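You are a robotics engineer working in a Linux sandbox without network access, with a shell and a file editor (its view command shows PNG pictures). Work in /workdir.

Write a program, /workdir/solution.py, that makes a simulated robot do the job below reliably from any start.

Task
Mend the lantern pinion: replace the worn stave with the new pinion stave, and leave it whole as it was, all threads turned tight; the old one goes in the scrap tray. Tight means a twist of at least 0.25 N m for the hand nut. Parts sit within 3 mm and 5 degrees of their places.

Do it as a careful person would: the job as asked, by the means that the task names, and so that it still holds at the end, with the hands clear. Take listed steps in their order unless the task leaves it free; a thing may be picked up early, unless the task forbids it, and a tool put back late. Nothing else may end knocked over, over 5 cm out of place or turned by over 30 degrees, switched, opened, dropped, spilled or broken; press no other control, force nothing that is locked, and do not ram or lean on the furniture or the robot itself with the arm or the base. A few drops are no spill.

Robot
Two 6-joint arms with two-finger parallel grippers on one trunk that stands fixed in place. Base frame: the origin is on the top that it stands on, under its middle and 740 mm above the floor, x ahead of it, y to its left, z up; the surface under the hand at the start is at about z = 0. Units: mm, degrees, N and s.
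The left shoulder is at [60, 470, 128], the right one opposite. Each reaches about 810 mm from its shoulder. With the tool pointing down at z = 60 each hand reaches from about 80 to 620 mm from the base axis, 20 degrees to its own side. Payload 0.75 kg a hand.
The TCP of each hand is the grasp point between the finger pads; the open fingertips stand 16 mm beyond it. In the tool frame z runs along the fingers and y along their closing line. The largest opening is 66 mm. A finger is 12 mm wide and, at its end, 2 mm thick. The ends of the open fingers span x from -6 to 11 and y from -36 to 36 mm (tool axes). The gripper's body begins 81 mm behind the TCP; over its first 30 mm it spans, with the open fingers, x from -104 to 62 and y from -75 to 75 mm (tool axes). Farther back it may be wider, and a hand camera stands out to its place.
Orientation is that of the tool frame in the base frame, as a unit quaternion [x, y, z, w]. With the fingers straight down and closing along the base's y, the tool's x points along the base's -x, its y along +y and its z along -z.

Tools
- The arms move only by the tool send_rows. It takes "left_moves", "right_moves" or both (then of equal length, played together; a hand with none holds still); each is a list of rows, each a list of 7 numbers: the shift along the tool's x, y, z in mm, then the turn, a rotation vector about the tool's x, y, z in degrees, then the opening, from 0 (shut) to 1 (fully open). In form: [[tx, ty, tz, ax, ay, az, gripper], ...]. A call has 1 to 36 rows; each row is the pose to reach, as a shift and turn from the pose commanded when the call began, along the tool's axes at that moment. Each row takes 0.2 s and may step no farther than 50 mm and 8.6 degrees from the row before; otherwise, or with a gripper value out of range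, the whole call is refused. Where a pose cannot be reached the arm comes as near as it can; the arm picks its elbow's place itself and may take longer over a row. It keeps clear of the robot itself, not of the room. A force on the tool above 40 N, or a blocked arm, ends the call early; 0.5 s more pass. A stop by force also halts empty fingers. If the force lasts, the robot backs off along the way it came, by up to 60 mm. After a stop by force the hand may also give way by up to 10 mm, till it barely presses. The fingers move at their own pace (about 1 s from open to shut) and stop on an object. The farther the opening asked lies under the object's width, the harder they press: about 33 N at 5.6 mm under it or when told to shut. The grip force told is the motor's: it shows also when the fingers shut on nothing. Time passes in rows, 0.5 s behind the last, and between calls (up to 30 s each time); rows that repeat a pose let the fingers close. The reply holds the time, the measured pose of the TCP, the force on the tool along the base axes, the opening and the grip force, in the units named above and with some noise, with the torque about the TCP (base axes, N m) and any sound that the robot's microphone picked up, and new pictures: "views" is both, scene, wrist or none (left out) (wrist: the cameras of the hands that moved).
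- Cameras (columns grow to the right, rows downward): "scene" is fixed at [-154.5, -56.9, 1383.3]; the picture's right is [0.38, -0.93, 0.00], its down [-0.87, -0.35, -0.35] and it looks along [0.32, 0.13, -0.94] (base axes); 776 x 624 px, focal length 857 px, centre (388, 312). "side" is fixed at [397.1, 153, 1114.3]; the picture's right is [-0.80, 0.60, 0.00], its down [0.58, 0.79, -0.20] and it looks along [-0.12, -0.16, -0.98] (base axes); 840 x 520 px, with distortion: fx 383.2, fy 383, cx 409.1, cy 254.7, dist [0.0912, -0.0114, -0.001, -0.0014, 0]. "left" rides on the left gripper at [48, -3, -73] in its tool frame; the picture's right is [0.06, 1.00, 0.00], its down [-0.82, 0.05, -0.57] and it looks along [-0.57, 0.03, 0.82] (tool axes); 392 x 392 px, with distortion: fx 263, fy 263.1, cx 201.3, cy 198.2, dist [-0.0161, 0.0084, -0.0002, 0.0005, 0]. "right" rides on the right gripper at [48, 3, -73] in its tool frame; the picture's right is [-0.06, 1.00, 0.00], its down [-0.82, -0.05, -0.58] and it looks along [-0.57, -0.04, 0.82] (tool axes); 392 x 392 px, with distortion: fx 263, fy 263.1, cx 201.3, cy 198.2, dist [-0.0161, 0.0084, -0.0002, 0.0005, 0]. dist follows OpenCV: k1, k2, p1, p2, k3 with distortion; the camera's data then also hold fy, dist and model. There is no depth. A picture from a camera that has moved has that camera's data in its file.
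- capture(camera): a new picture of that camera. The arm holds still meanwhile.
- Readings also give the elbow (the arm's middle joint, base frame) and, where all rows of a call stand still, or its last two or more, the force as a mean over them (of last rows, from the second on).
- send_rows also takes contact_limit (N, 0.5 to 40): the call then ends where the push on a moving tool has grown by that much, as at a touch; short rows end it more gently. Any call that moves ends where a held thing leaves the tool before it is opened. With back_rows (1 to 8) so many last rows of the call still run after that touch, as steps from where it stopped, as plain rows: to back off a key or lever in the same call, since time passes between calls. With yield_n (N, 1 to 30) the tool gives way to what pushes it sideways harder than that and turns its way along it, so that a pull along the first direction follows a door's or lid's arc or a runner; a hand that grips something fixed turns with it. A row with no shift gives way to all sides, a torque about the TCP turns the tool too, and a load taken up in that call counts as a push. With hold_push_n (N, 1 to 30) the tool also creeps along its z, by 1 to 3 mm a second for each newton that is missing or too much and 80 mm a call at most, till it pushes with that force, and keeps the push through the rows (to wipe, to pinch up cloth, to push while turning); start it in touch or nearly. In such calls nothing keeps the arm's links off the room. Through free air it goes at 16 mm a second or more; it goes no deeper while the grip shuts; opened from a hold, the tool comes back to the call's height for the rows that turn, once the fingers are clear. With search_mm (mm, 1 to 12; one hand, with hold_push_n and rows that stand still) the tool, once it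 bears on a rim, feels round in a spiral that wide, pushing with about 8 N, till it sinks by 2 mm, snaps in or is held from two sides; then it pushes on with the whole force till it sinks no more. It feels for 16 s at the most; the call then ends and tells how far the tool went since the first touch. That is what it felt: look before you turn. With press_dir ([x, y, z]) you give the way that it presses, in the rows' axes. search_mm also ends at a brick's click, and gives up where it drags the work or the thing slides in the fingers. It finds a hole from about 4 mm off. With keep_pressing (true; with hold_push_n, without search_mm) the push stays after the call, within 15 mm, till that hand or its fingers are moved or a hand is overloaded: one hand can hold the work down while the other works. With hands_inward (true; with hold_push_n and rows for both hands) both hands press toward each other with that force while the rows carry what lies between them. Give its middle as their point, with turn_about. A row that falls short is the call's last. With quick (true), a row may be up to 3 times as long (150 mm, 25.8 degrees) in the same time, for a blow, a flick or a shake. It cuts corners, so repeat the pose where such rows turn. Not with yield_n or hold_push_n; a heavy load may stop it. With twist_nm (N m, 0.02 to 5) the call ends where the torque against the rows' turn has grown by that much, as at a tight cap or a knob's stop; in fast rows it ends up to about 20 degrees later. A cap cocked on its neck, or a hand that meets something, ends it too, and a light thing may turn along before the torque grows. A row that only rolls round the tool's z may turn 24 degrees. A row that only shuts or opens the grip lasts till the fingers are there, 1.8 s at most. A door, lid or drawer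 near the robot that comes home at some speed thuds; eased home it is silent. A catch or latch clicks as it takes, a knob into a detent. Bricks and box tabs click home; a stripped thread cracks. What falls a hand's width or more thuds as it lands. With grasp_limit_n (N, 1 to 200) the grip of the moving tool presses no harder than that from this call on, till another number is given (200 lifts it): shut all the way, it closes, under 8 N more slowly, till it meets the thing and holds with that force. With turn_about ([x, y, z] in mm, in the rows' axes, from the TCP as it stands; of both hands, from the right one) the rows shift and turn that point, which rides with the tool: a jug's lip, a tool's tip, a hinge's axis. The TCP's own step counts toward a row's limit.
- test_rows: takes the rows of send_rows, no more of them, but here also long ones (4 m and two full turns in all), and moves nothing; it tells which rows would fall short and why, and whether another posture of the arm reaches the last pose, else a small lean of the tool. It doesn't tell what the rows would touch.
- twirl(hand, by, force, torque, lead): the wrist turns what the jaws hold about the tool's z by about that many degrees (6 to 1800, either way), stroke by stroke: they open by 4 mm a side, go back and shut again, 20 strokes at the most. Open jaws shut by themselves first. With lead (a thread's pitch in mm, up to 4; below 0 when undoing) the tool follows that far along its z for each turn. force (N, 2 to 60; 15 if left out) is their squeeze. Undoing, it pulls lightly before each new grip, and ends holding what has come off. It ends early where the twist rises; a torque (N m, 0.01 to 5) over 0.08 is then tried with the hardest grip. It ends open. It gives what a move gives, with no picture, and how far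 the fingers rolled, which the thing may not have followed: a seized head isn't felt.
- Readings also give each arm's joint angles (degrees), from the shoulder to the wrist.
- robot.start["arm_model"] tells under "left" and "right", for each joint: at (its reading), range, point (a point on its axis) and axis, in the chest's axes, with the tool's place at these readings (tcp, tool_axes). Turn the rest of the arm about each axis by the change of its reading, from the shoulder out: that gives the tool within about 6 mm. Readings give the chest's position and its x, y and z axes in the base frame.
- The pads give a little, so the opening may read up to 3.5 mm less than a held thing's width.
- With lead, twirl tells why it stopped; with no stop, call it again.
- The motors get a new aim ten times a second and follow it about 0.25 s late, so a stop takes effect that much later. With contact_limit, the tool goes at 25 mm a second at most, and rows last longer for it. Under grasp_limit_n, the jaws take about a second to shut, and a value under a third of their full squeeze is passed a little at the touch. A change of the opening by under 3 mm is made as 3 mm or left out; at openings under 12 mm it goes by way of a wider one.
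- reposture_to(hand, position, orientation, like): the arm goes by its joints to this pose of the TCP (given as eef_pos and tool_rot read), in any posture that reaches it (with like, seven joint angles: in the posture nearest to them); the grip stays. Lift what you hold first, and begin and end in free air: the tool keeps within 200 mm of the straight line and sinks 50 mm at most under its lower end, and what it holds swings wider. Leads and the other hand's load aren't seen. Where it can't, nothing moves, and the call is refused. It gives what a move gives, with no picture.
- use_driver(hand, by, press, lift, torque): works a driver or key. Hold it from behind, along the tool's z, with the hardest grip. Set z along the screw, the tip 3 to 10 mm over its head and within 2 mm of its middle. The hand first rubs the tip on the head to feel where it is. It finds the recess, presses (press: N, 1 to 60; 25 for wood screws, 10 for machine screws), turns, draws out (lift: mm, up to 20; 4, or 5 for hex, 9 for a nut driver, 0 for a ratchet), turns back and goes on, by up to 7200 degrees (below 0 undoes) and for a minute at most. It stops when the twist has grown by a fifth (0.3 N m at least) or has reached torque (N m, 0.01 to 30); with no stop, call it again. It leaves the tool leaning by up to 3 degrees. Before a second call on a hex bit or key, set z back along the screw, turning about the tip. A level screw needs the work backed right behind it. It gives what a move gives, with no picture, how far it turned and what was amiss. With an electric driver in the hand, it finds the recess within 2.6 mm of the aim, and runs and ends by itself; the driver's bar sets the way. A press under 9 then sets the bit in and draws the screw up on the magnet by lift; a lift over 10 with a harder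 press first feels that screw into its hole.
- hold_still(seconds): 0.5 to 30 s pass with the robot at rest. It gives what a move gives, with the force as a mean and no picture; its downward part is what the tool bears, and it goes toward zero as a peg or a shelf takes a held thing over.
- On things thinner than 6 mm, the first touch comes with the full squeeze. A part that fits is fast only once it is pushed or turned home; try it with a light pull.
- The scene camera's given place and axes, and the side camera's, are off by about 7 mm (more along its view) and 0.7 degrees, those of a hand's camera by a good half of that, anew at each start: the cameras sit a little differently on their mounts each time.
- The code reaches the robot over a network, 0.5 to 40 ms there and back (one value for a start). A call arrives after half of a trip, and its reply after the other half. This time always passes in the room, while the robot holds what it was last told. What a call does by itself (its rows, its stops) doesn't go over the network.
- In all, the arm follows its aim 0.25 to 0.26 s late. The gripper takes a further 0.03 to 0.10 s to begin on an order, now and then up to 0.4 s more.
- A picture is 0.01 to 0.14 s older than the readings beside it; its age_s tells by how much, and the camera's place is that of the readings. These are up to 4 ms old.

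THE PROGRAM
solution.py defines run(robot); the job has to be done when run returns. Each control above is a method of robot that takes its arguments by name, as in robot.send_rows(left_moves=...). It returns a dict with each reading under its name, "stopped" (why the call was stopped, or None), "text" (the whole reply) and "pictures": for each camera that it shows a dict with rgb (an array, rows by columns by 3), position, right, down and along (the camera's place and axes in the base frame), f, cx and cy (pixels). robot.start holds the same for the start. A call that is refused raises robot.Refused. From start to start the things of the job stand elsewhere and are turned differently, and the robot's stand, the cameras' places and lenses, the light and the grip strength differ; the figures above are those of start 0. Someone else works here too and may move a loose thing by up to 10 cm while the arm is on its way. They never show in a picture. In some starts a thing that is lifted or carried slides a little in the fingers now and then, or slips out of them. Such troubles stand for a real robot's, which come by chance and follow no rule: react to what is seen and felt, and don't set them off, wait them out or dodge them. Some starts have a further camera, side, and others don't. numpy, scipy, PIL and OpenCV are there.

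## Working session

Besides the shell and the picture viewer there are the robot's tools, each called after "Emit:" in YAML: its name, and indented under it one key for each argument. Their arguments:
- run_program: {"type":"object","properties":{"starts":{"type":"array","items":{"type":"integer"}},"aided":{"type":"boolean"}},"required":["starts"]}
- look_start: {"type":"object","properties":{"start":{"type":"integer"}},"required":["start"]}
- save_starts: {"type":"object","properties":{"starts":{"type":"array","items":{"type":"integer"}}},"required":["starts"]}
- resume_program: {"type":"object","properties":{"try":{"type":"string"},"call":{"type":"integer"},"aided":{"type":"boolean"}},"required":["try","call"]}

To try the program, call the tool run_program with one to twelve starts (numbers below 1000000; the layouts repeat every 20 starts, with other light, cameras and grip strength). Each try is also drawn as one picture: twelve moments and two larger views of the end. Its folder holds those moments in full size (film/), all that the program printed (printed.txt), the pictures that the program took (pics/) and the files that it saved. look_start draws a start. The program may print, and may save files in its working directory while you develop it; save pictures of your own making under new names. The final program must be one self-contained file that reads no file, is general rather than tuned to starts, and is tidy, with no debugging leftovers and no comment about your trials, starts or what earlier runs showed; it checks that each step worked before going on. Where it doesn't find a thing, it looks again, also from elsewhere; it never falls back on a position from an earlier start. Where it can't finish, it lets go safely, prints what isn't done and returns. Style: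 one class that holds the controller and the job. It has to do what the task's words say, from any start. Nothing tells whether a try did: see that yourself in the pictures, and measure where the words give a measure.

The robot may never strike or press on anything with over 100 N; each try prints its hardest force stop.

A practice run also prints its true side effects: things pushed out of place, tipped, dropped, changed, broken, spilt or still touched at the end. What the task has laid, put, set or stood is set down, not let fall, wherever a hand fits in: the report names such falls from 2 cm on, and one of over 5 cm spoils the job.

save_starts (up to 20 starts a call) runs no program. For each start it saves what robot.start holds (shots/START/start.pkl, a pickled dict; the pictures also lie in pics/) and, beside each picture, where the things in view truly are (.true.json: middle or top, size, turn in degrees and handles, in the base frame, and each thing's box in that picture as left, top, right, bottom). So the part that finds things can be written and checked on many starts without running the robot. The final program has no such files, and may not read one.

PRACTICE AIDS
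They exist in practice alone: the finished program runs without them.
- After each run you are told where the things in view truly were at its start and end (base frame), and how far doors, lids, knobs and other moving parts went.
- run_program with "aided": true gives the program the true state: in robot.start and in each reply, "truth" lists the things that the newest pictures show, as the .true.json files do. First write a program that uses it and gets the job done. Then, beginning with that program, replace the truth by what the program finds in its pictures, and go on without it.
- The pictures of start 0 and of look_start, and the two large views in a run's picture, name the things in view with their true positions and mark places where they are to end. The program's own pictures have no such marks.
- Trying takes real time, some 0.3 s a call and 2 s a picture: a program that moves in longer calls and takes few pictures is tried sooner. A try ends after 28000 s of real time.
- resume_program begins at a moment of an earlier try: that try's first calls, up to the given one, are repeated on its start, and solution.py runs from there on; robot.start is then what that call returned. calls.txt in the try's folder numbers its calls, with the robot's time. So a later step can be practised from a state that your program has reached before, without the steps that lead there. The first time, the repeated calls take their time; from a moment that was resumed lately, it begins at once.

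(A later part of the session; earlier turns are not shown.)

View /workdir/view/card.png

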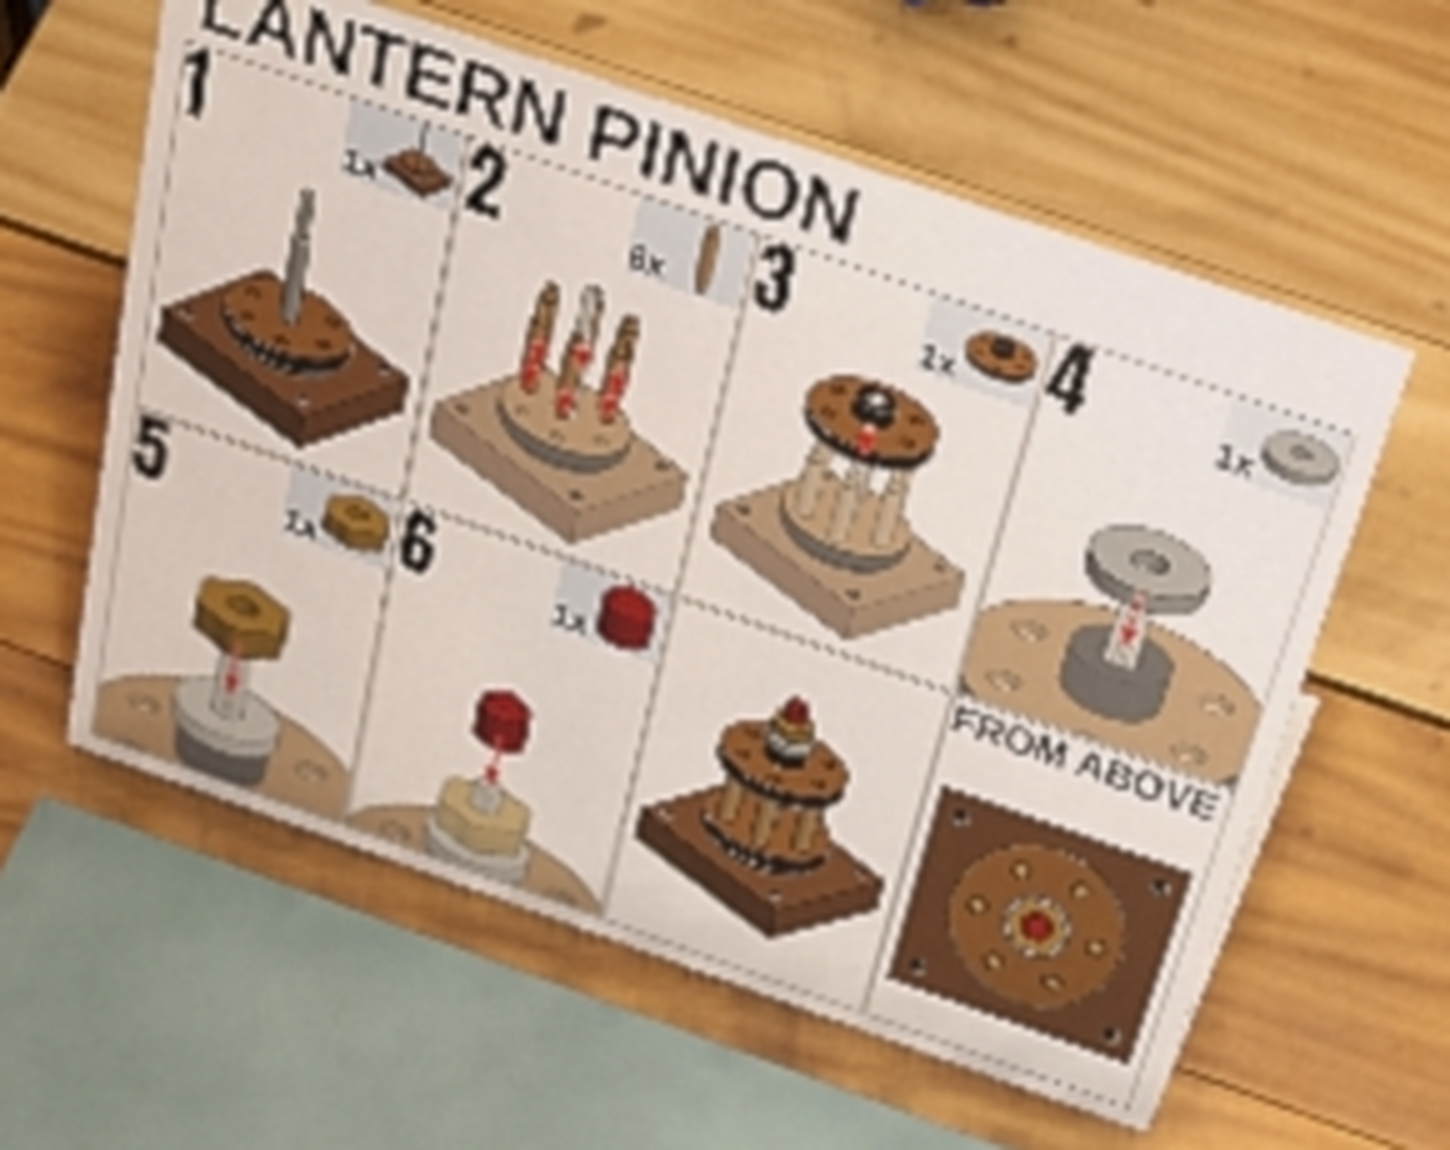

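View /workdir/view/work.png

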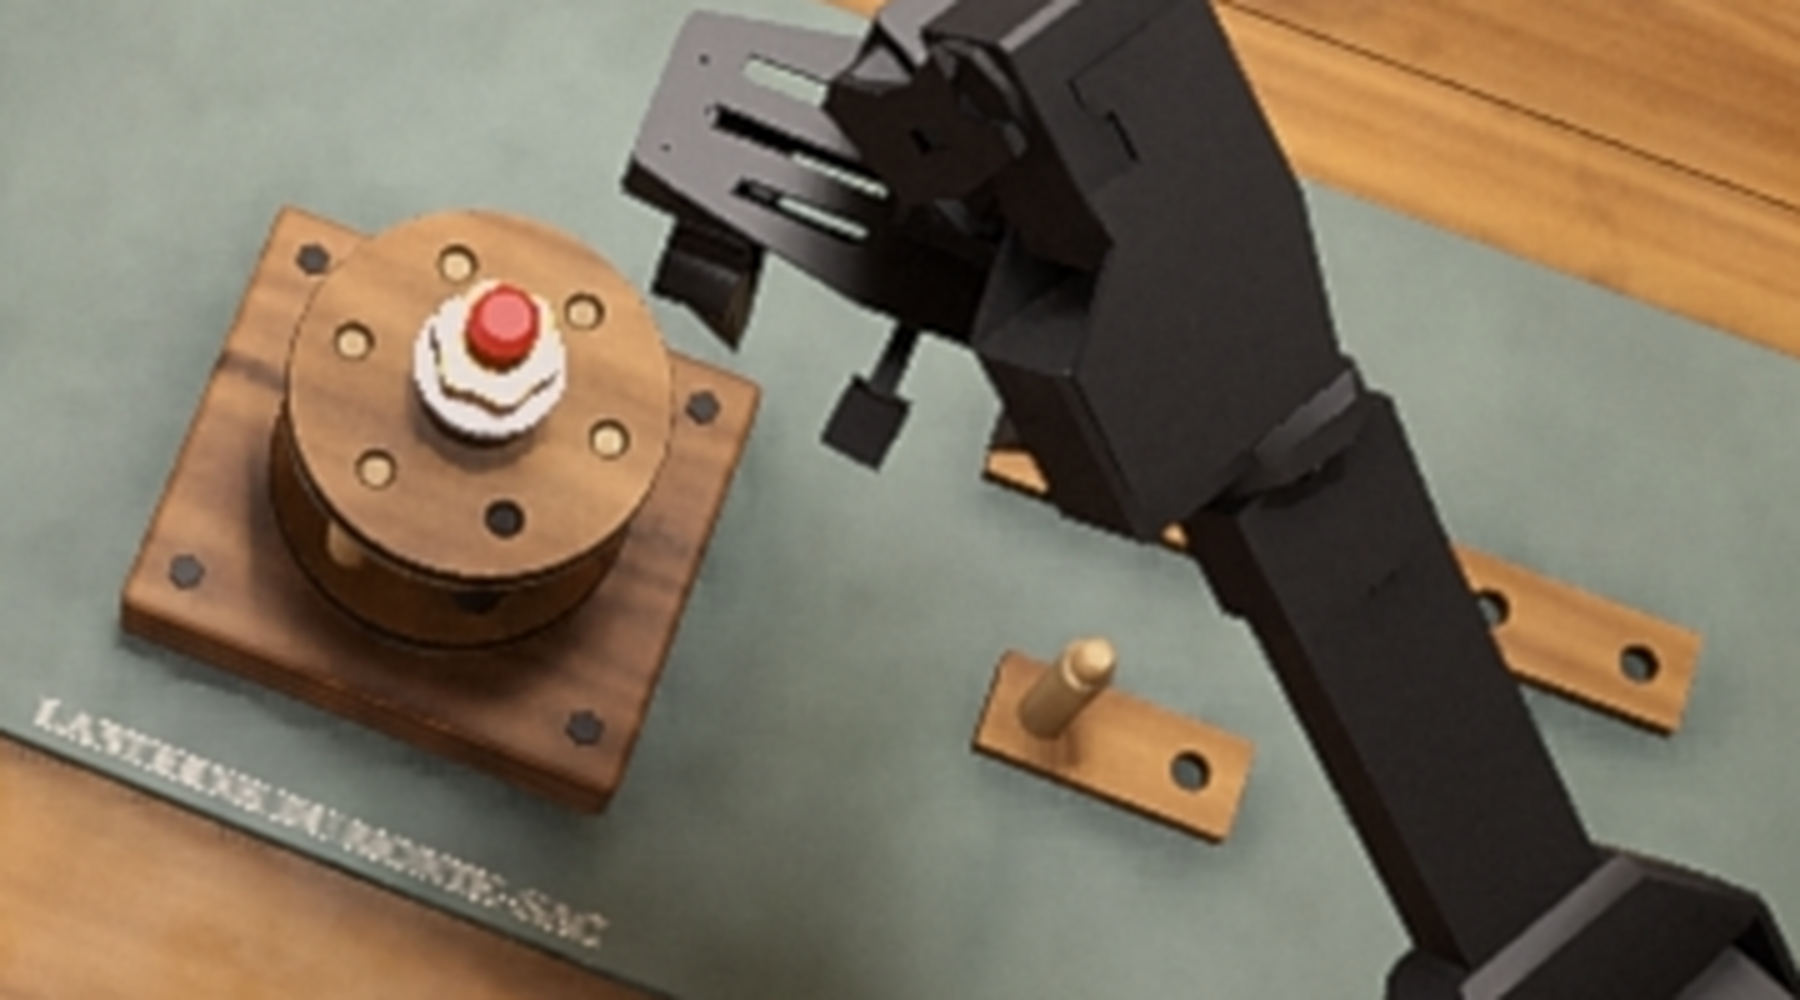

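View /workdir/view/scenes0.png

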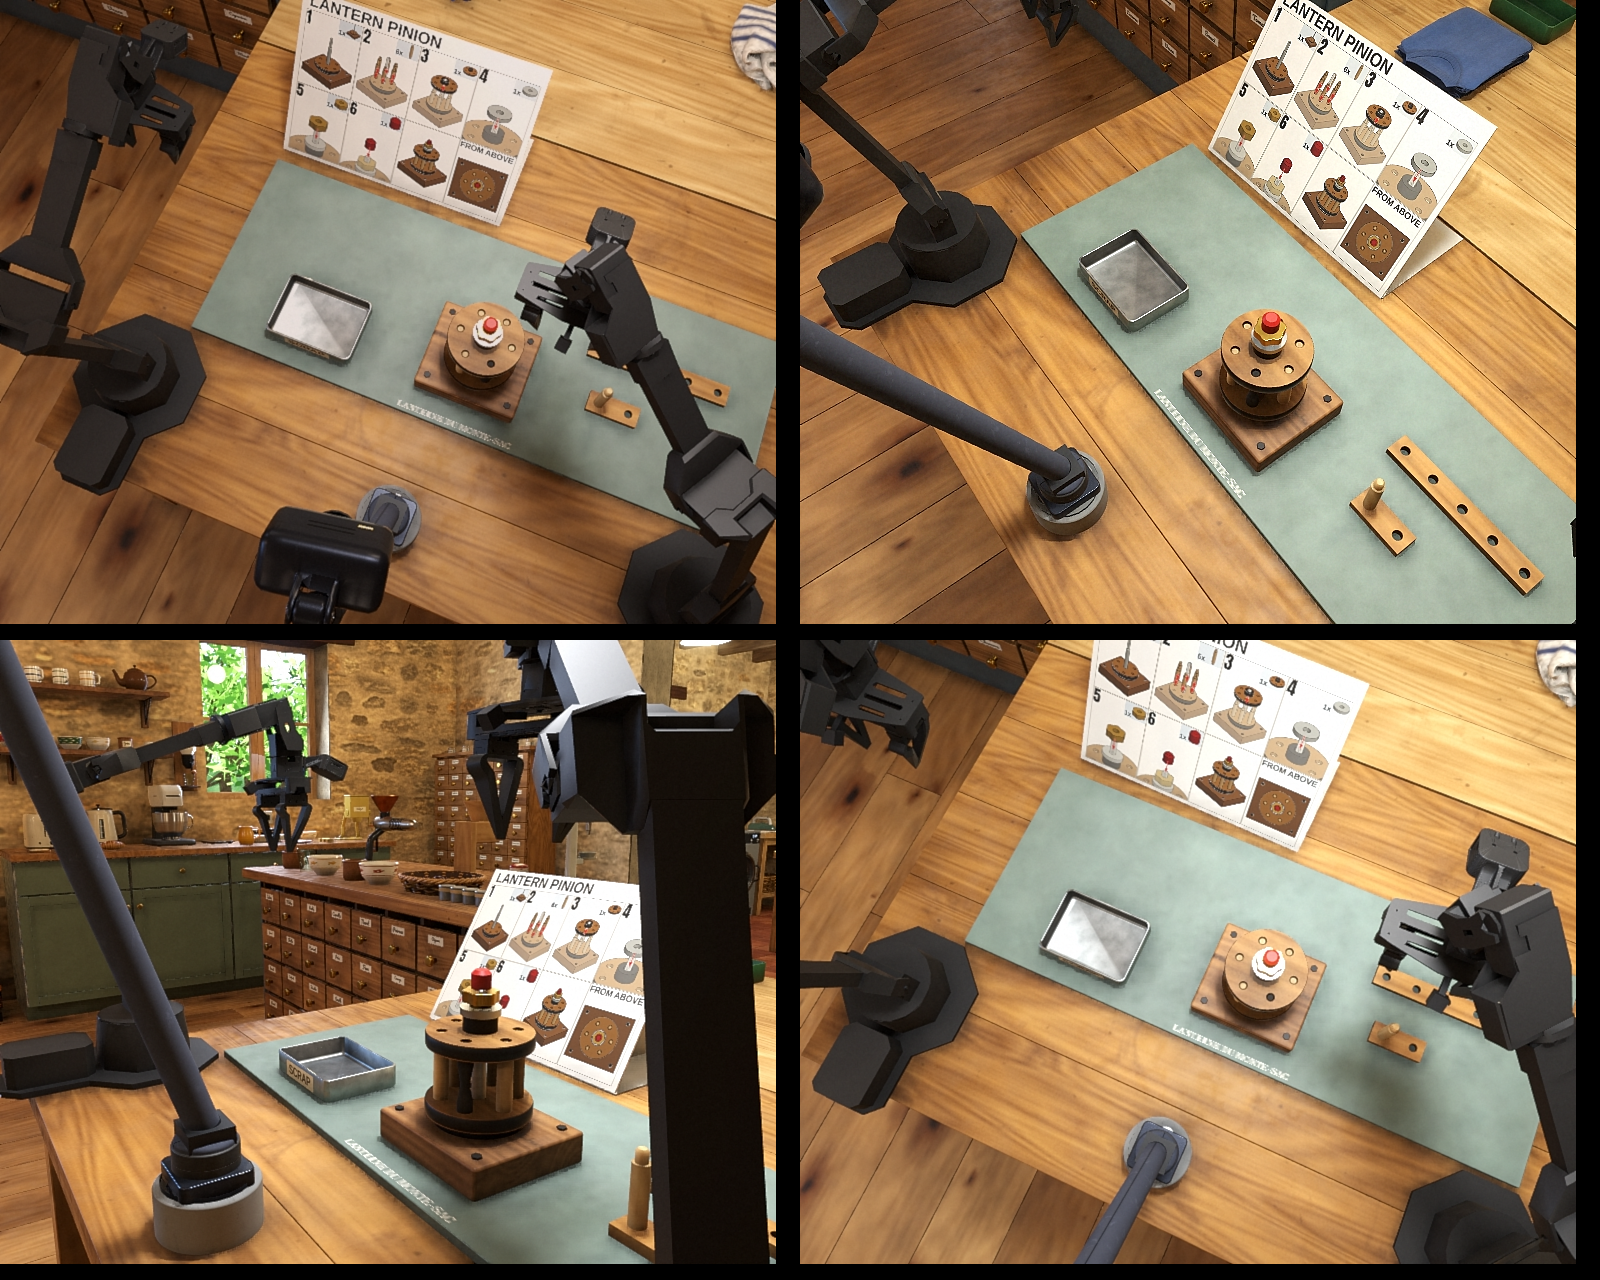

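```bash
cd /workdir; python3 -c "
from PIL import Image
import pickle
S=[pickle.load(open(f'shots/{i}/start.pkl','rb')) for i in range(20)]
W=Image.new('RGB',(4*485,4*390))
for j in range(16):
    W.paste(Image.fromarray(S[4+j]['pictures']['scene']['rgb']).resize((485,390),Image.LANCZOS),((j%4)*485,(j//4)*390))
W.save('view/scenes_rest.png')
Image.fromarray(S[2]['pictures']['scene']['rgb']).crop((360,300,680,620)).resize((1280,1280),Image.LANCZOS).save('view/work2.png')
for i,s in enumerate(S):
    p=s['pictures']; print(i,p['scene']['position'],p['scene']['f'],p['side']['position'],p['side']['f'],p['side']['rgb'].shape,p['right']['f'],p['right']['rgb'].shape,p['right'].get('dist'))
"
```

```text
0 [-154.5  -56.9 1383.3] 857.2 [ 397.1  153.  1114.3] 383.2 (520, 840, 3) 263.0 (392, 392, 3) [-0.0161  0.0084 -0.0002  0.0005  0.    ]
1 [ -98.2 -401.8  986.7] 785.6 [  67.7  286.  1101.6] 639.8 (520, 840, 3) 263.0 (392, 392, 3) [-0.0161  0.0084 -0.0002  0.0005  0.    ]
2 [-187.1 -607.5  387.8] 721.3 [  54.4  115.8 1088. ] 675.8 (520, 840, 3) 263.0 (392, 392, 3) [-0.0161  0.0084 -0.0002  0.0005  0.    ]
3 [  41.3  -37.7 1065.8] 666.3 [ 507.7   52.9 1439.1] 700.9 (520, 840, 3) 263.0 (392, 392, 3) [-0.0161  0.0084 -0.0002  0.0005  0.    ]
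4 [ -26.4  -52.6 1053.4] 720.9 [ 375.6  433.5 1053.5] 498.0 (520, 840, 3) 263.0 (392, 392, 3) [-0.0161  0.0084 -0.0002  0.0005  0.    ]
5 [ -95.1 -701.6  730.2] 786.4 [   4.3  -12.8 1139.3] 606.5 (520, 840, 3) 263.0 (392, 392, 3) [-0.0161  0.0084 -0.0002  0.0005  0.    ]
6 [-247.   774.9 1130.9] 857.2 [  26.    16.8 1082.4] 534.2 (520, 840, 3) 263.0 (392, 392, 3) [-0.0161  0.0084 -0.0002  0.0005  0.    ]
7 [-365.4 -738.1  855.9] 857.2 [ -26.5  -79.4 1421.7] 700.9 (520, 840, 3) 263.0 (392, 392, 3) [-0.0161  0.0084 -0.0002  0.0005  0.    ]
8 [-184.8 -614.7 1302.1] 857.2 [ -10.9  -55.7 1157.8] 629.6 (520, 840, 3) 263.0 (392, 392, 3) [-0.0161  0.0084 -0.0002  0.0005  0.    ]
9 [ 143.6   67.8 1115.8] 793.1 [-171.   685.8 1234.6] 700.9 (520, 840, 3) 263.0 (392, 392, 3) [-0.0161  0.0084 -0.0002  0.0005  0.    ]
10 [-47.4 598.6 902.4] 779.3 [-175.2 -118.5 1389.7] 700.9 (520, 840, 3) 263.0 (392, 392, 3) [-0.0161  0.0084 -0.0002  0.0005  0.    ]
11 [1012.4  -59.7  670.1] 715.8 [  98.4   23.2 1092.5] 624.8 (520, 840, 3) 263.0 (392, 392, 3) [-0.0161  0.0084 -0.0002  0.0005  0.    ]
12 [-242.3 -576.9  487.9] 761.8 [ -41.5   74.4 1082.9] 700.9 (520, 840, 3) 263.0 (392, 392, 3) [-0.0161  0.0084 -0.0002  0.0005  0.    ]
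13 [-298.4 -634.6  816.3] 718.8 [ 129.3  -71.9 1265.5] 579.1 (520, 840, 3) 263.0 (392, 392, 3) [-0.0161  0.0084 -0.0002  0.0005  0.    ]
14 [-250.9 -413.6  759.5] 796.1 [ -89.1 -146.1 1407.8] 700.9 (520, 840, 3) 263.0 (392, 392, 3) [-0.0161  0.0084 -0.0002  0.0005  0.    ]
15 [ -96.8 -283.3  927. ] 686.6 [ 108.6  288.3 1081.8] 673.5 (520, 840, 3) 263.0 (392, 392, 3) [-0.0161  0.0084 -0.0002  0.0005  0.    ]
16 [-74.8 603.  871.7] 791.9 [  12.3    4.7 1072.7] 683.3 (520, 840, 3) 263.0 (392, 392, 3) [-0.0161  0.0084 -0.0002  0.0005  0.    ]
17 [-218.9  715.9 1200. ] 857.2 [ 355.3   42.3 1479.2] 700.9 (520, 840, 3) 263.0 (392, 392, 3) [-0.0161  0.0084 -0.0002  0.0005  0.    ]
18 [ 107.8  301.9 1103.9] 767.9 [ 202.2 -256.1 1493.7] 700.9 (520, 840, 3) 263.0 (392, 392, 3) [-0.0161  0.0084 -0.0002  0.0005  0.    ]
19 [-132.1 -694.6  875.7] 853.2 [  22.6  -46.4 1225.4] 672.5 (520, 840, 3) 263.0 (392, 392, 3) [-0.0161  0.0084 -0.0002  0.0005  0.    ]
```

View /workdir/view/scenes_rest.png

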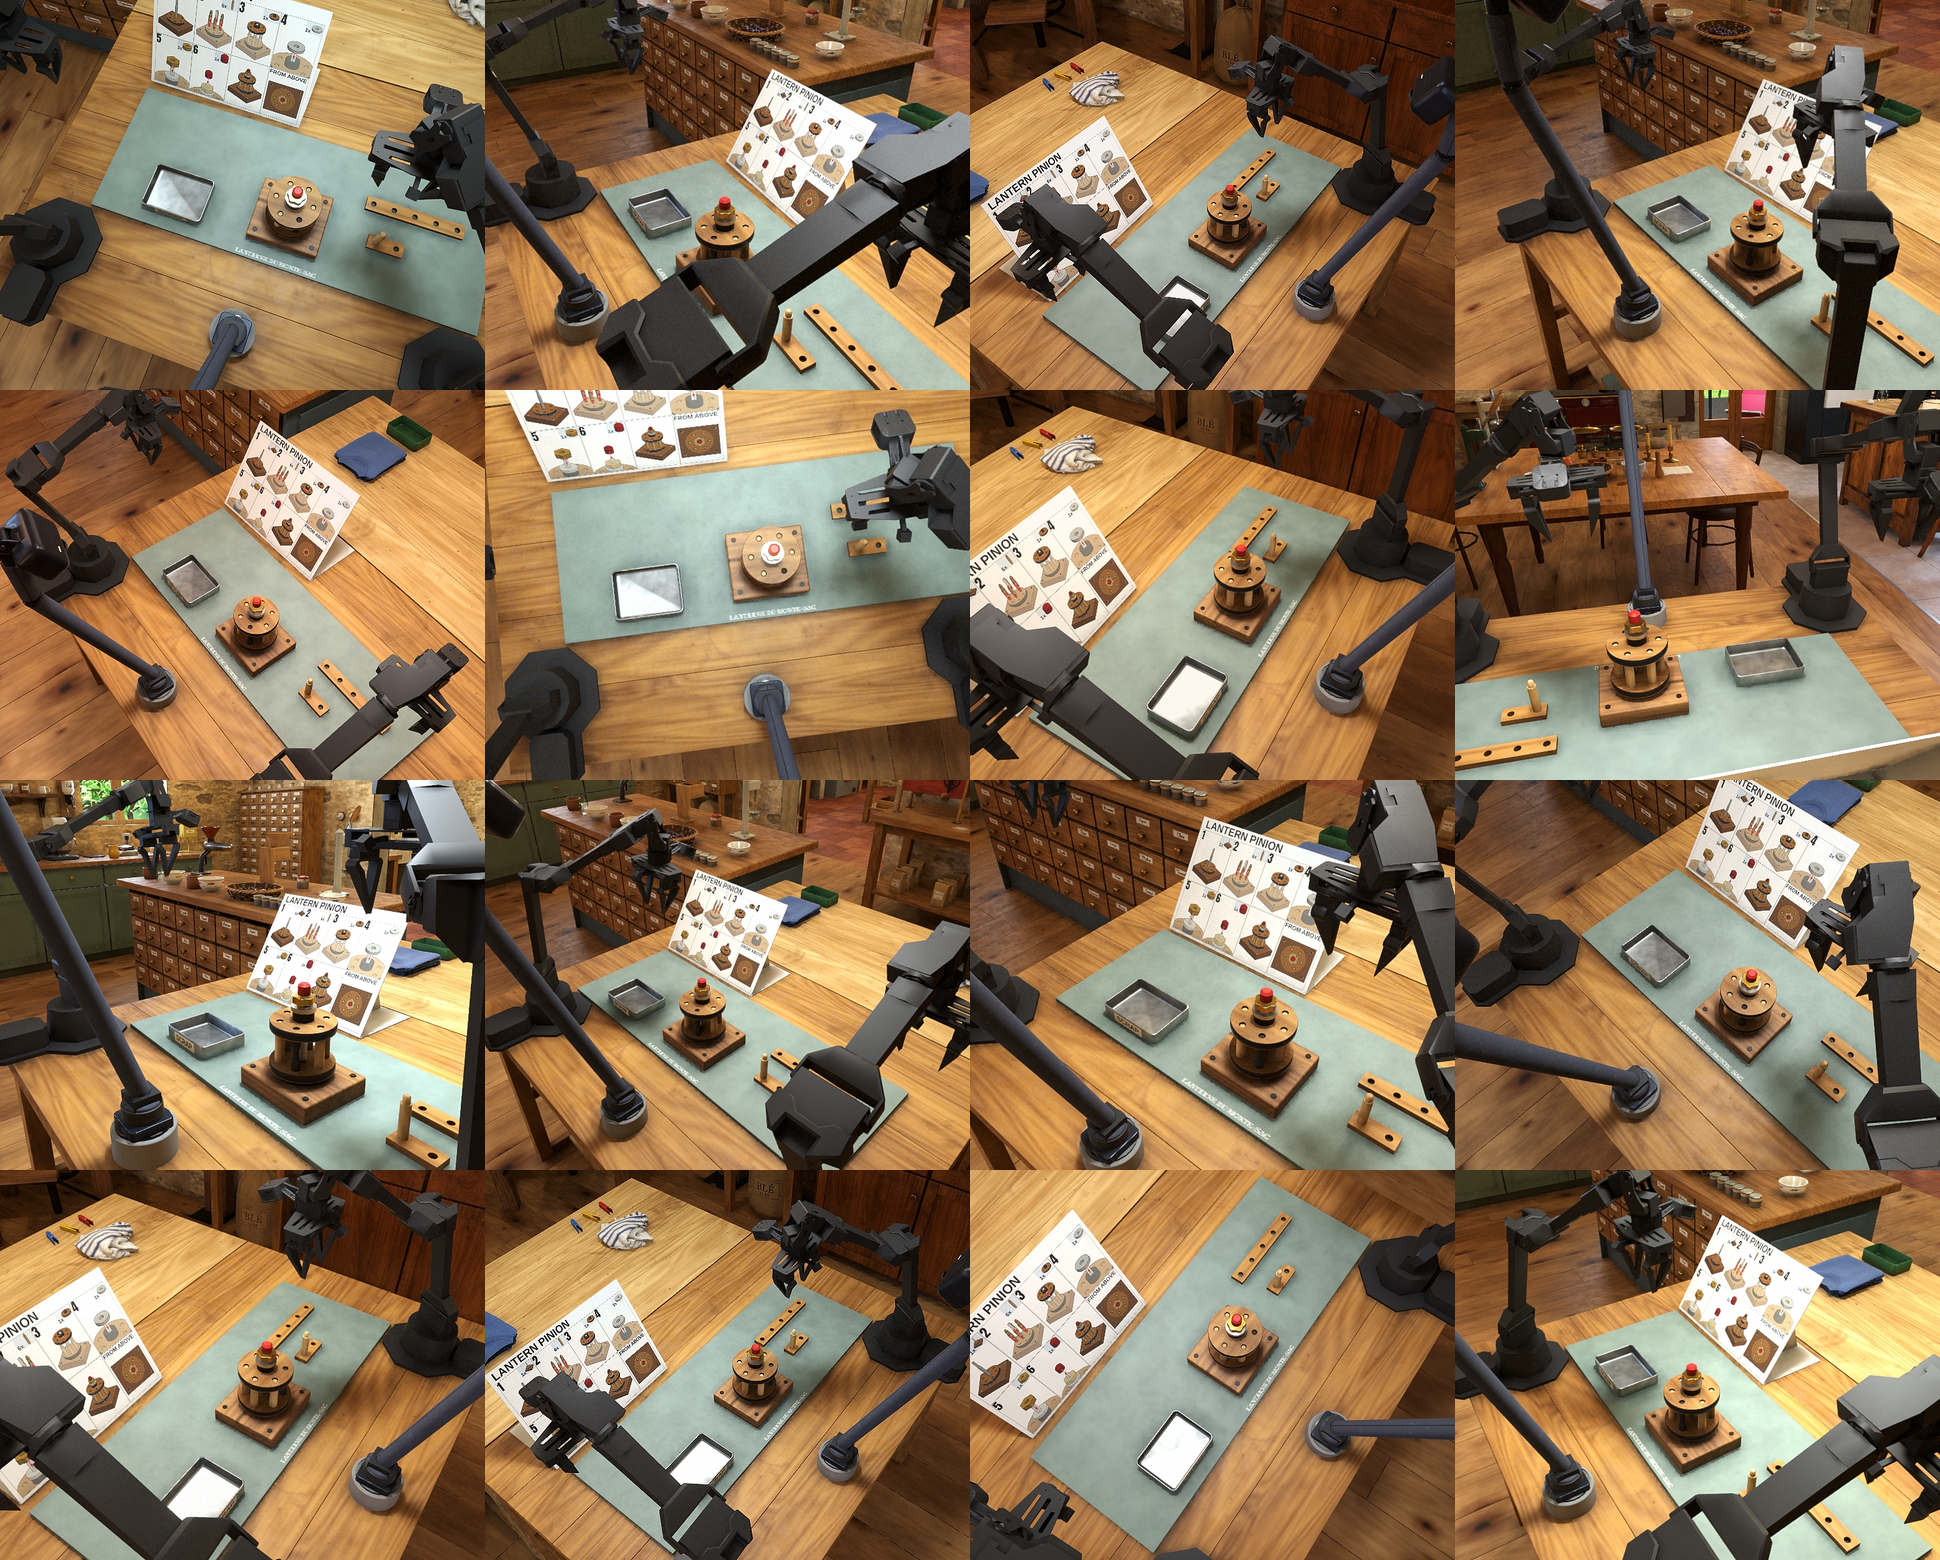

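View /workdir/view/work2.png

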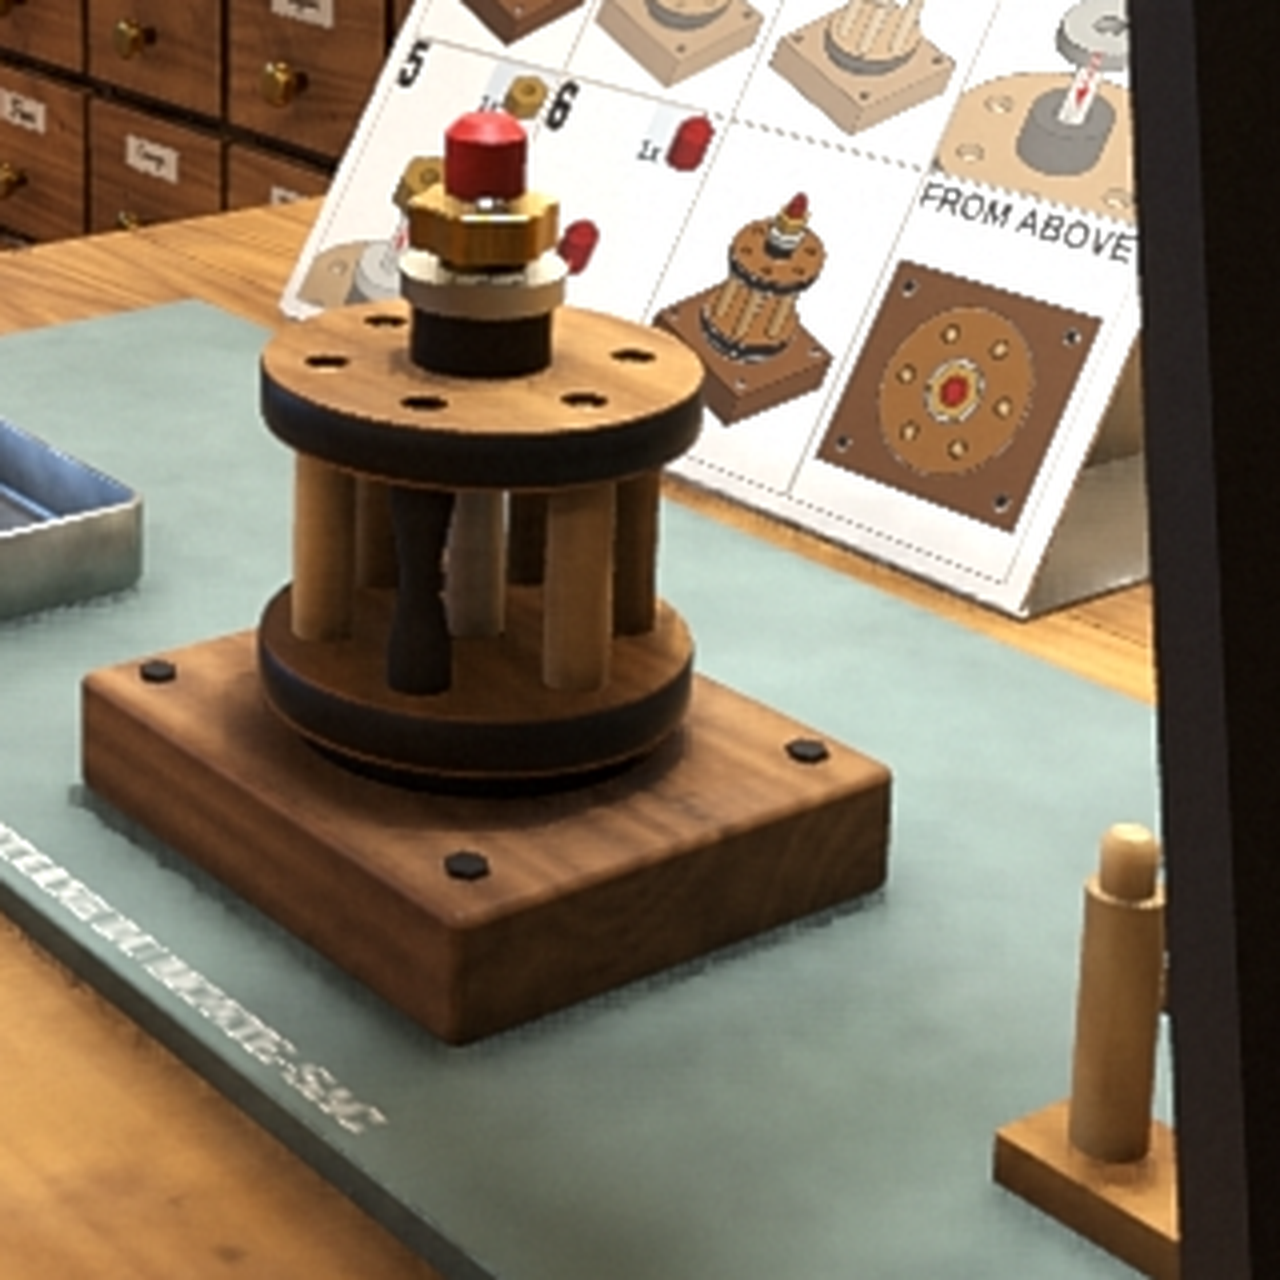

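```bash
cd /workdir; cat > solution.py <<'EOF'
import numpy as np, pickle, os, sys, time
from scipy.spatial.transform import Rotation as Rot

def run(robot):
    print(os.getcwd(), os.listdir('.'), os.path.exists('/workdir/shots'), sys.version)
    print([a for a in dir(robot) if not a.startswith('_')])
    log=[]
    st={'r':robot.start}
    def pose(h):
        r=st['r']; return np.array(r[h+'_eef_pos']), Rot.from_quat(r[h+'_tool_rot'])
    def move(h,p,R,g=1.0,step=25,views='none',hold=0):
        p0,R0=pose(h)
        d=R0.inv().apply(np.array(p)-p0); w=np.degrees((R0.inv()*R).as_rotvec())
        n=int(max(1,np.ceil(np.linalg.norm(d)/step),np.ceil(np.linalg.norm(w)/7)))
        rows=[[*(d*k/n),*(w*k/n),g] for k in range(1,n+1)]
        rows+= [rows[-1]]*hold
        r=robot.send_rows(**{h+'_moves':[[float(x) for x in q] for q in rows]},views=views)
        st['r']=r
        p1,R1=pose(h)
        print('t %.1f'%r['t'],h,'err',np.round(p1-p,1),np.round(np.degrees((R1*R.inv()).as_rotvec()),2),'F',r[h+'_contact_force'],r[h+'_moment'],r['stopped'])
        log.append((h,np.array(p),R.as_quat(),r))
        return r
    down=Rot.from_quat([0,1,0,0])
    def D(yaw): return Rot.from_euler('z',yaw,degrees=True)*down
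    r=move('right',[240,-100,300],D(30))
    print(r['text']); print(r.keys()); print(r.get('truth'))
    for k in range(4): move('right',[240,-100,300],D(30))
    c=robot.capture(camera='right'); print(c['text'],c.keys()); log.append(('cap',None,None,c))
    for p,y in [([290,-40,250],60),([290,-40,250],0),([270,-75,250],60),([250,-110,220],60),([230,-150,150],60),([290,-280,150],60)]:
        for k in range(3): move('right',p,D(y))
        c=robot.capture(camera='right'); log.append(('cap',None,None,c))
    for g in [0.0,0.3,0.6]:
        move('right',p,D(y),g=g,hold=5,views='wrist')
    pickle.dump(log,open('log.pkl','wb'))
EOF
```

```text
(no output)
```

Emit:
run_program:
  starts: [0]
  aided: true

```text
start 0: the program ran to its end; ended at 29 s after 33 calls; force stops 0; side effects: none; picture: runs/002_start0/film.png
truly, at the start (base frame, mm): pinion stave middle [300.0, -245.0, 55.0], turned -90.0 degrees; pinion stave middle [290.0, -81.0, 104.0], turned -90.0 degrees; pinion stave middle [326.0, -60.0, 104.0], turned -90.0 degrees; pinion stave middle [326.0, -19.0, 104.0], turned -90.0 degrees; pinion stave middle [290.0, 1.0, 104.0], turned -90.0 degrees; pinion stave middle [255.0, -19.0, 104.0], turned -90.0 degrees; top disc middle [290.0, -40.0, 151.0], turned -90.0 degrees; thick washer middle [290.0, -40.0, 172.0], turned -90.0 degrees; hand nut middle [290.0, -40.0, 185.0], turned -90.0 degrees; thread cap middle [290.0, -40.0, 206.0], turned -90.0 degrees; worn stave middle [255.0, -60.0, 104.0], turned -90.0 degrees; scrap tray top [260.0, 230.0, 16.0], turned -90.0 degrees; pinion stand middle [290.0, -40.0, 109.0], turned -90.0 degrees; pinion repair board middle [345.0, -40.0, 12.0], turned -90.0 degrees; scrap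 tray middle [260.0, 230.0, 28.0], turned -90.0 degrees
truly, at the end (base frame, mm): pinion stave middle [300.0, -245.0, 55.0], turned -90.0 degrees; pinion stave middle [290.0, -81.0, 104.0], turned -90.0 degrees; pinion stave middle [326.0, -60.0, 104.0], turned -90.0 degrees; pinion stave middle [326.0, -19.0, 104.0], turned -90.0 degrees; pinion stave middle [290.0, 1.0, 104.0], turned -90.0 degrees; pinion stave middle [255.0, -19.0, 104.0], turned -90.0 degrees; top disc middle [290.0, -40.0, 151.0], turned -90.0 degrees; thick washer middle [290.0, -40.0, 172.0], turned -90.0 degrees; hand nut middle [290.0, -40.0, 185.0], turned -90.0 degrees; thread cap middle [290.0, -40.0, 206.0], turned -90.0 degrees; worn stave middle [255.0, -60.0, 104.0], turned -90.0 degrees; scrap tray top [260.0, 230.0, 16.0], turned -90.0 degrees; pinion stand middle [290.0, -40.0, 109.0], turned -90.0 degrees; pinion repair board middle [345.0, -40.0, 12.0], turned -90.0 degrees; scrap tray middle [260.0, 230.0, 28.0], turned -90.0 degrees
r [-0.8  0.8 -1.9] [ 0.03 -0.11  0.27] F [10.1, 18.3, 13.6] [-0.4, 0.08, -0.09] None
t 3.0 right err [-1.3 -0.2 -1. ] [-0.14  0.08  0.27] F [-1.9, -3.2, -9.9] [0.31, -0.24, 0.0] None
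t 3.7 right err [-1.7 -0.3  2. ] [0.   0.   0.27] F [-3.5, -6.0, -11.0] [0.34, -0.24, -0.02] None
t 4.4 right err [-0.3 -1.1  2.3] [0.11 0.03 0.02] F [0.9, 3.2, 0.0] [-0.37, 0.08, -0.01] None
taken dict_keys(['stopped', 'text', 'taken', 'truth', 'pictures'])
t 6.0 right err [-1.7 -1.5  8.6] [ 1.21 -0.49 -0.51] F [-12.3, -22.2, -14.4] [0.28, -0.12, 0.01] None
t 6.7 right err [ 1.1 -0.6  0.9] [ 0.11 -0.2   0.1 ] F [-12.7, -23.2, -14.4] [0.36, -0.13, -0.01] None
t 7.4 right err [ 1.2 -0.4  0.2] [-0.14 -0.21  0.1 ] F [-11.6, -21.8, -12.5] [0.23, -0.18, -0.01] None
t 9.7 right err [ 0.2  1.5 -0.6] [0.   0.46 0.57] F [5.6, 10.3, 9.9] [-0.3, 0.21, 0.02] None
t 10.4 right err [ 1.3  1.2 -2.1] [-0.23  0.11 -0.46] F [6.0, 11.8, 9.7] [-0.23, 0.22, 0.03] None
t 11.2 right err [  1.6   1.1 -10.5] [-0.8   0.46 -0.23] F [5.7, 9.5, 2.1] [0.17, -0.01, 0.01] None
t 13.5 right err [-0.6  0.9 -0.3] [-0.26 -0.02 -0.25] F [10.3, 20.2, 10.1] [-0.41, 0.06, -0.01] None
t 14.2 right err [-0.9  0.   0. ] [-0.26 -0.02  0.1 ] F [9.5, 18.8, 8.7] [-0.19, 0.14, -0.04] None
t 14.9 right err [-0.4  0.4  0.3] [0.26 0.02 0.51] F [11.3, 21.5, 9.6] [-0.43, 0.11, 0.01] None
t 16.0 right err [ 1.1 -0.5  1.8] [ 0.37 -0.18  0.  ] F [8.3, 16.3, 6.9] [-0.28, 0.25, 0.07] None
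t 16.8 right err [ 0.4 -0.9  1.1] [ 0.37 -0.18 -0.51] F [6.9, 11.8, 3.3] [0.12, -0.02, 0.0] None
t 17.5 right err [-0.2 -1.7  1.2] [ 0.06 -0.1  -0.16] F [0.3, 0.8, -4.1] [0.33, -0.25, -0.03] None
t 18.8 right err [0.4 2.3 0.3] [-0.43  0.28  0.  ] F [7.1, 15.0, 2.1] [-0.29, 0.06, -0.02] None
t 19.5 right err [-0.8  0.3 -0.7] [0.   0.   0.26] F [7.5, 13.7, 2.8] [-0.29, 0.23, -0.07] None
t 20.2 right err [-1.  -0.1  0.2] [ 0.16 -0.04  0.26] F [6.7, 13.5, 0.8] [-0.19, 0.0, 0.0] None
t 21.9 right err [0.3 0.3 1.3] [0.44 0.39 0.26] F [10.3, 9.9, 3.6] [-0.29, 0.26, 0.03] None
t 22.7 right err [ 1.4 -1.5  0.9] [ 0.21 -0.14 -0.25] F [11.4, 6.6, 3.6] [-0.22, 0.3, 0.0] None
t 23.4 right err [ 0.  -0.2  0.1] [ 0.21 -0.14 -0.41] F [9.2, 7.3, 4.2] [-0.33, 0.28, 0.01] None
t 25.1 right err [-1.5  0.2 -0.4] [ 0.06 -0.1   0.51] F [3.1, 4.1, -1.4] [0.16, -0.34, -0.02] None
t 26.8 right err [-0.5 -1.  -0.2] [ 0.02 -0.26 -0.25] F [-1.4, -2.2, -3.6] [0.25, -0.16, 0.02] None
t 28.6 right err [-1.6 -0.6  0.4] [0.14 0.21 0.26] F [-7.2, -4.8, -6.2] [0.19, -0.37, 0.03] None
```

```bash
cd /workdir; ls -R runs | head -70; head -c 3500 runs/002_start0/printed.txt; cat runs/002_start0/calls.txt | head
```

```text
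runs:
002_start0

runs/002_start0:
calls.txt
film
film.png
log.pkl
pics
printed.txt
solution.py

runs/002_start0/film:
00_0s.png
01_6s.png
02_6s.png
03_11s.png
04_11s.png
05_17s.png
06_17s.png
07_22s.png
08_22s.png
09_29s.png
10_29s.png
11_29s.png

runs/002_start0/pics:
000_left.json
000_left.png
000_right.json
000_right.png
000_scene.json
000_scene.png
000_side.json
000_side.png
006_right.json
006_right.png
011_right.json
011_right.png
016_right.json
016_right.png
020_right.json
020_right.png
025_right.json
025_right.png
029_right.json
029_right.png
034_right.json
034_right.png
035_right.json
035_right.png
036_right.json
036_right.png
037_right.json
037_right.png
/workdir/runs/002_start0 ['.link', 'solution.py', 'printed.txt', 'pics'] True 3.13.15 (main, Aug  5 2026, 12:25:43) [GCC 15.3.0]
['Refused', 'start']
t 1.6 right err [ 3.4  1.8 -7.2] [-1.17  0.4  -0.57] F [8.8, 18.2, 12.4] [-0.37, 0.09, -0.03] None
t: 1.6
left_eef_pos: [300.7, 470.0, 365.1]
left_tool_rot: [0.001, 1.0, -0.001, -0.003]
left_contact_force: [-0.4, -2.0, -0.8]
left_moment: [0.06, -0.07, 0.04]
left_grip_width: 66.0
left_grip_force: 0.0
left_joint angles: [-0.1, -16.3, 0.0, 80.1, 0.1, 116.6, -0.2]
left_elbow: [33.0, 470.0, 433.0]
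right_eef_pos: [243.4, -98.2, 292.8]
right_tool_rot: [-0.254, 0.967, -0.009, -0.006]
right_contact_force: [8.8, 18.2, 12.4]
right_moment: [-0.37, 0.09, -0.03]
right_grip_width: 66.0
right_grip_force: 0.1
right_joint angles: [63.8, 14.4, 0.0, 58.4, -0.1, 108.4, 34.3]
right_elbow: [118.2, -351.1, 404.1]
right joints allow a turn about the tool's z of: [140.0, -200.0]
chest position: [-0.0, 0.0, 128.0]
chest axes: [[1.0, 0.0, 0.0], [0.0, 1.0, 0.0], [0.0, 0.0, 1.0]]
dict_keys(['stopped', 'text', 't', 'left_eef_pos', 'left_tool_rot', 'left_contact_force', 'left_moment', 'left_grip_width', 'left_grip_force', 'left_joint angles', 'left_elbow', 'right_eef_pos', 'right_tool_rot', 'right_contact_force', 'right_moment', 'right_grip_width', 'right_grip_force', 'right_joint angles', 'right_elbow', "right joints allow a turn about the tool's z of", 'chest position', 'chest axes', 'truth', 'pictures'])
[{'name': 'pinion stave', 'centre': [300.0, -245.0, 55.0], 'size': [17.0, 17.0, 86.0], 'yaw': -90.0, 'tilt': 0, 'foot_top_z': [12.0, 98.0]}, {'name': 'pinion stave', 'centre': [290.0, -81.0, 104.0], 'size': [17.0, 17.0, 86.0], 'yaw': -90.0, 'tilt': 0, 'foot_top_z': [61.0, 147.0]}, {'name': 'pinion stave', 'centre': [326.0, -60.0, 104.0], 'size': [17.0, 17.0, 86.0], 'yaw': -90.0, 'tilt': 0, 'foot_top_z': [61.0, 147.0]}, {'name': 'pinion stave', 'centre': [326.0, -19.0, 104.0], 'size': [17.0, 17.0, 86.0], 'yaw': -90.0, 'tilt': 0, 'foot_top_z': [61.0, 147.0]}, {'name': 'pinion stave', 'centre': [290.0, 1.0, 104.0], 'size': [17.0, 17.0, 86.0], 'yaw': -90.0, 'tilt': 0, 'foot_top_z': [61.0, 147.0]}, {'name': 'pinion stave', 'centre': [255.0, -19.0, 104.0], 'size': [17.0, 17.0, 86.0], 'yaw': -90.0, 'tilt': 0, 'foot_top_z': [61.0, 147.0]}, {'name': 'top disc', 'centre': [290.0, -40.0, 151.0], 'size':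 [114.0, 116.0, 34.0], 'yaw': -90.0, 'tilt': 0, 'foot_top_z': [134.0, 168.0]}, {'name': 'thick washer', 'centre': [290.0, -40.0, 172.0], 'size': [44.0, 44.0, 8.0], 'yaw': -90.0, 'tilt': 0, 'foot_top_z': [168.0, 176.0]}, {'name': 'hand nut', 'centre': [290.0, -40.0, 185.0], 'size': [40.0, 35.0, 18.0], 'yaw': -90.0, 'tilt': 0, 'foot_top_z': [176.0, 194.0]}, {'name': 'thread cap', 'centre': [290.0, -40.0, 206.0], 'size': [22.0, 22.0, 20.0], 'yaw': -90.0, 'tilt': 0, 'foot_top_z': [196.0, 216.0]}, {'name': 'worn stave', 'centre': [255.0, -60.0, 104.0], 'size': [17.0, 17.0, 86.0], 'yaw': -90.0, 'tilt': 0, 'foot_top_z': [61.0, 147.0]}, {'name': 'scrap tray', 'top': [260.0, 230.0, 16.0], 'size': [144.0, 104.0], 'yaw': -90.0}, {'name': 'pinion stand', 'centre': [290.0, -40.0, 109.0], 'size': [170.0, 150.0, 194.0], 'yaw': -90.0, 'tilt': 0, 'foot_top_z': [12.0, 206.0]}, {'name': 'pinion repair board', 'centre': [345.0, -40.0, 12.0], 'size': [940.0, 350.0, 24.0], 'yaw': -90.0, 'tilt': 0, 'foot_top_z': [0.0, 25.0]}, {'name': 'scrap tray', 'centre': [260.0, 230.0, 28.0], 'size': [150.0, 110.0, 32.0], 'yaw': -90.0, 'tilt': 0, 'foot_top_z': [12.01 1.6 s send_rows
2 2.3 s send_rows
3 3.0 s send_rows
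4 3.7 s send_rows
5 4.4 s send_rows
6 4.5 s capture
7 6.0 s send_rows
8 6.7 s send_rows
9 7.4 s send_rows
10 7.4 s capture
```

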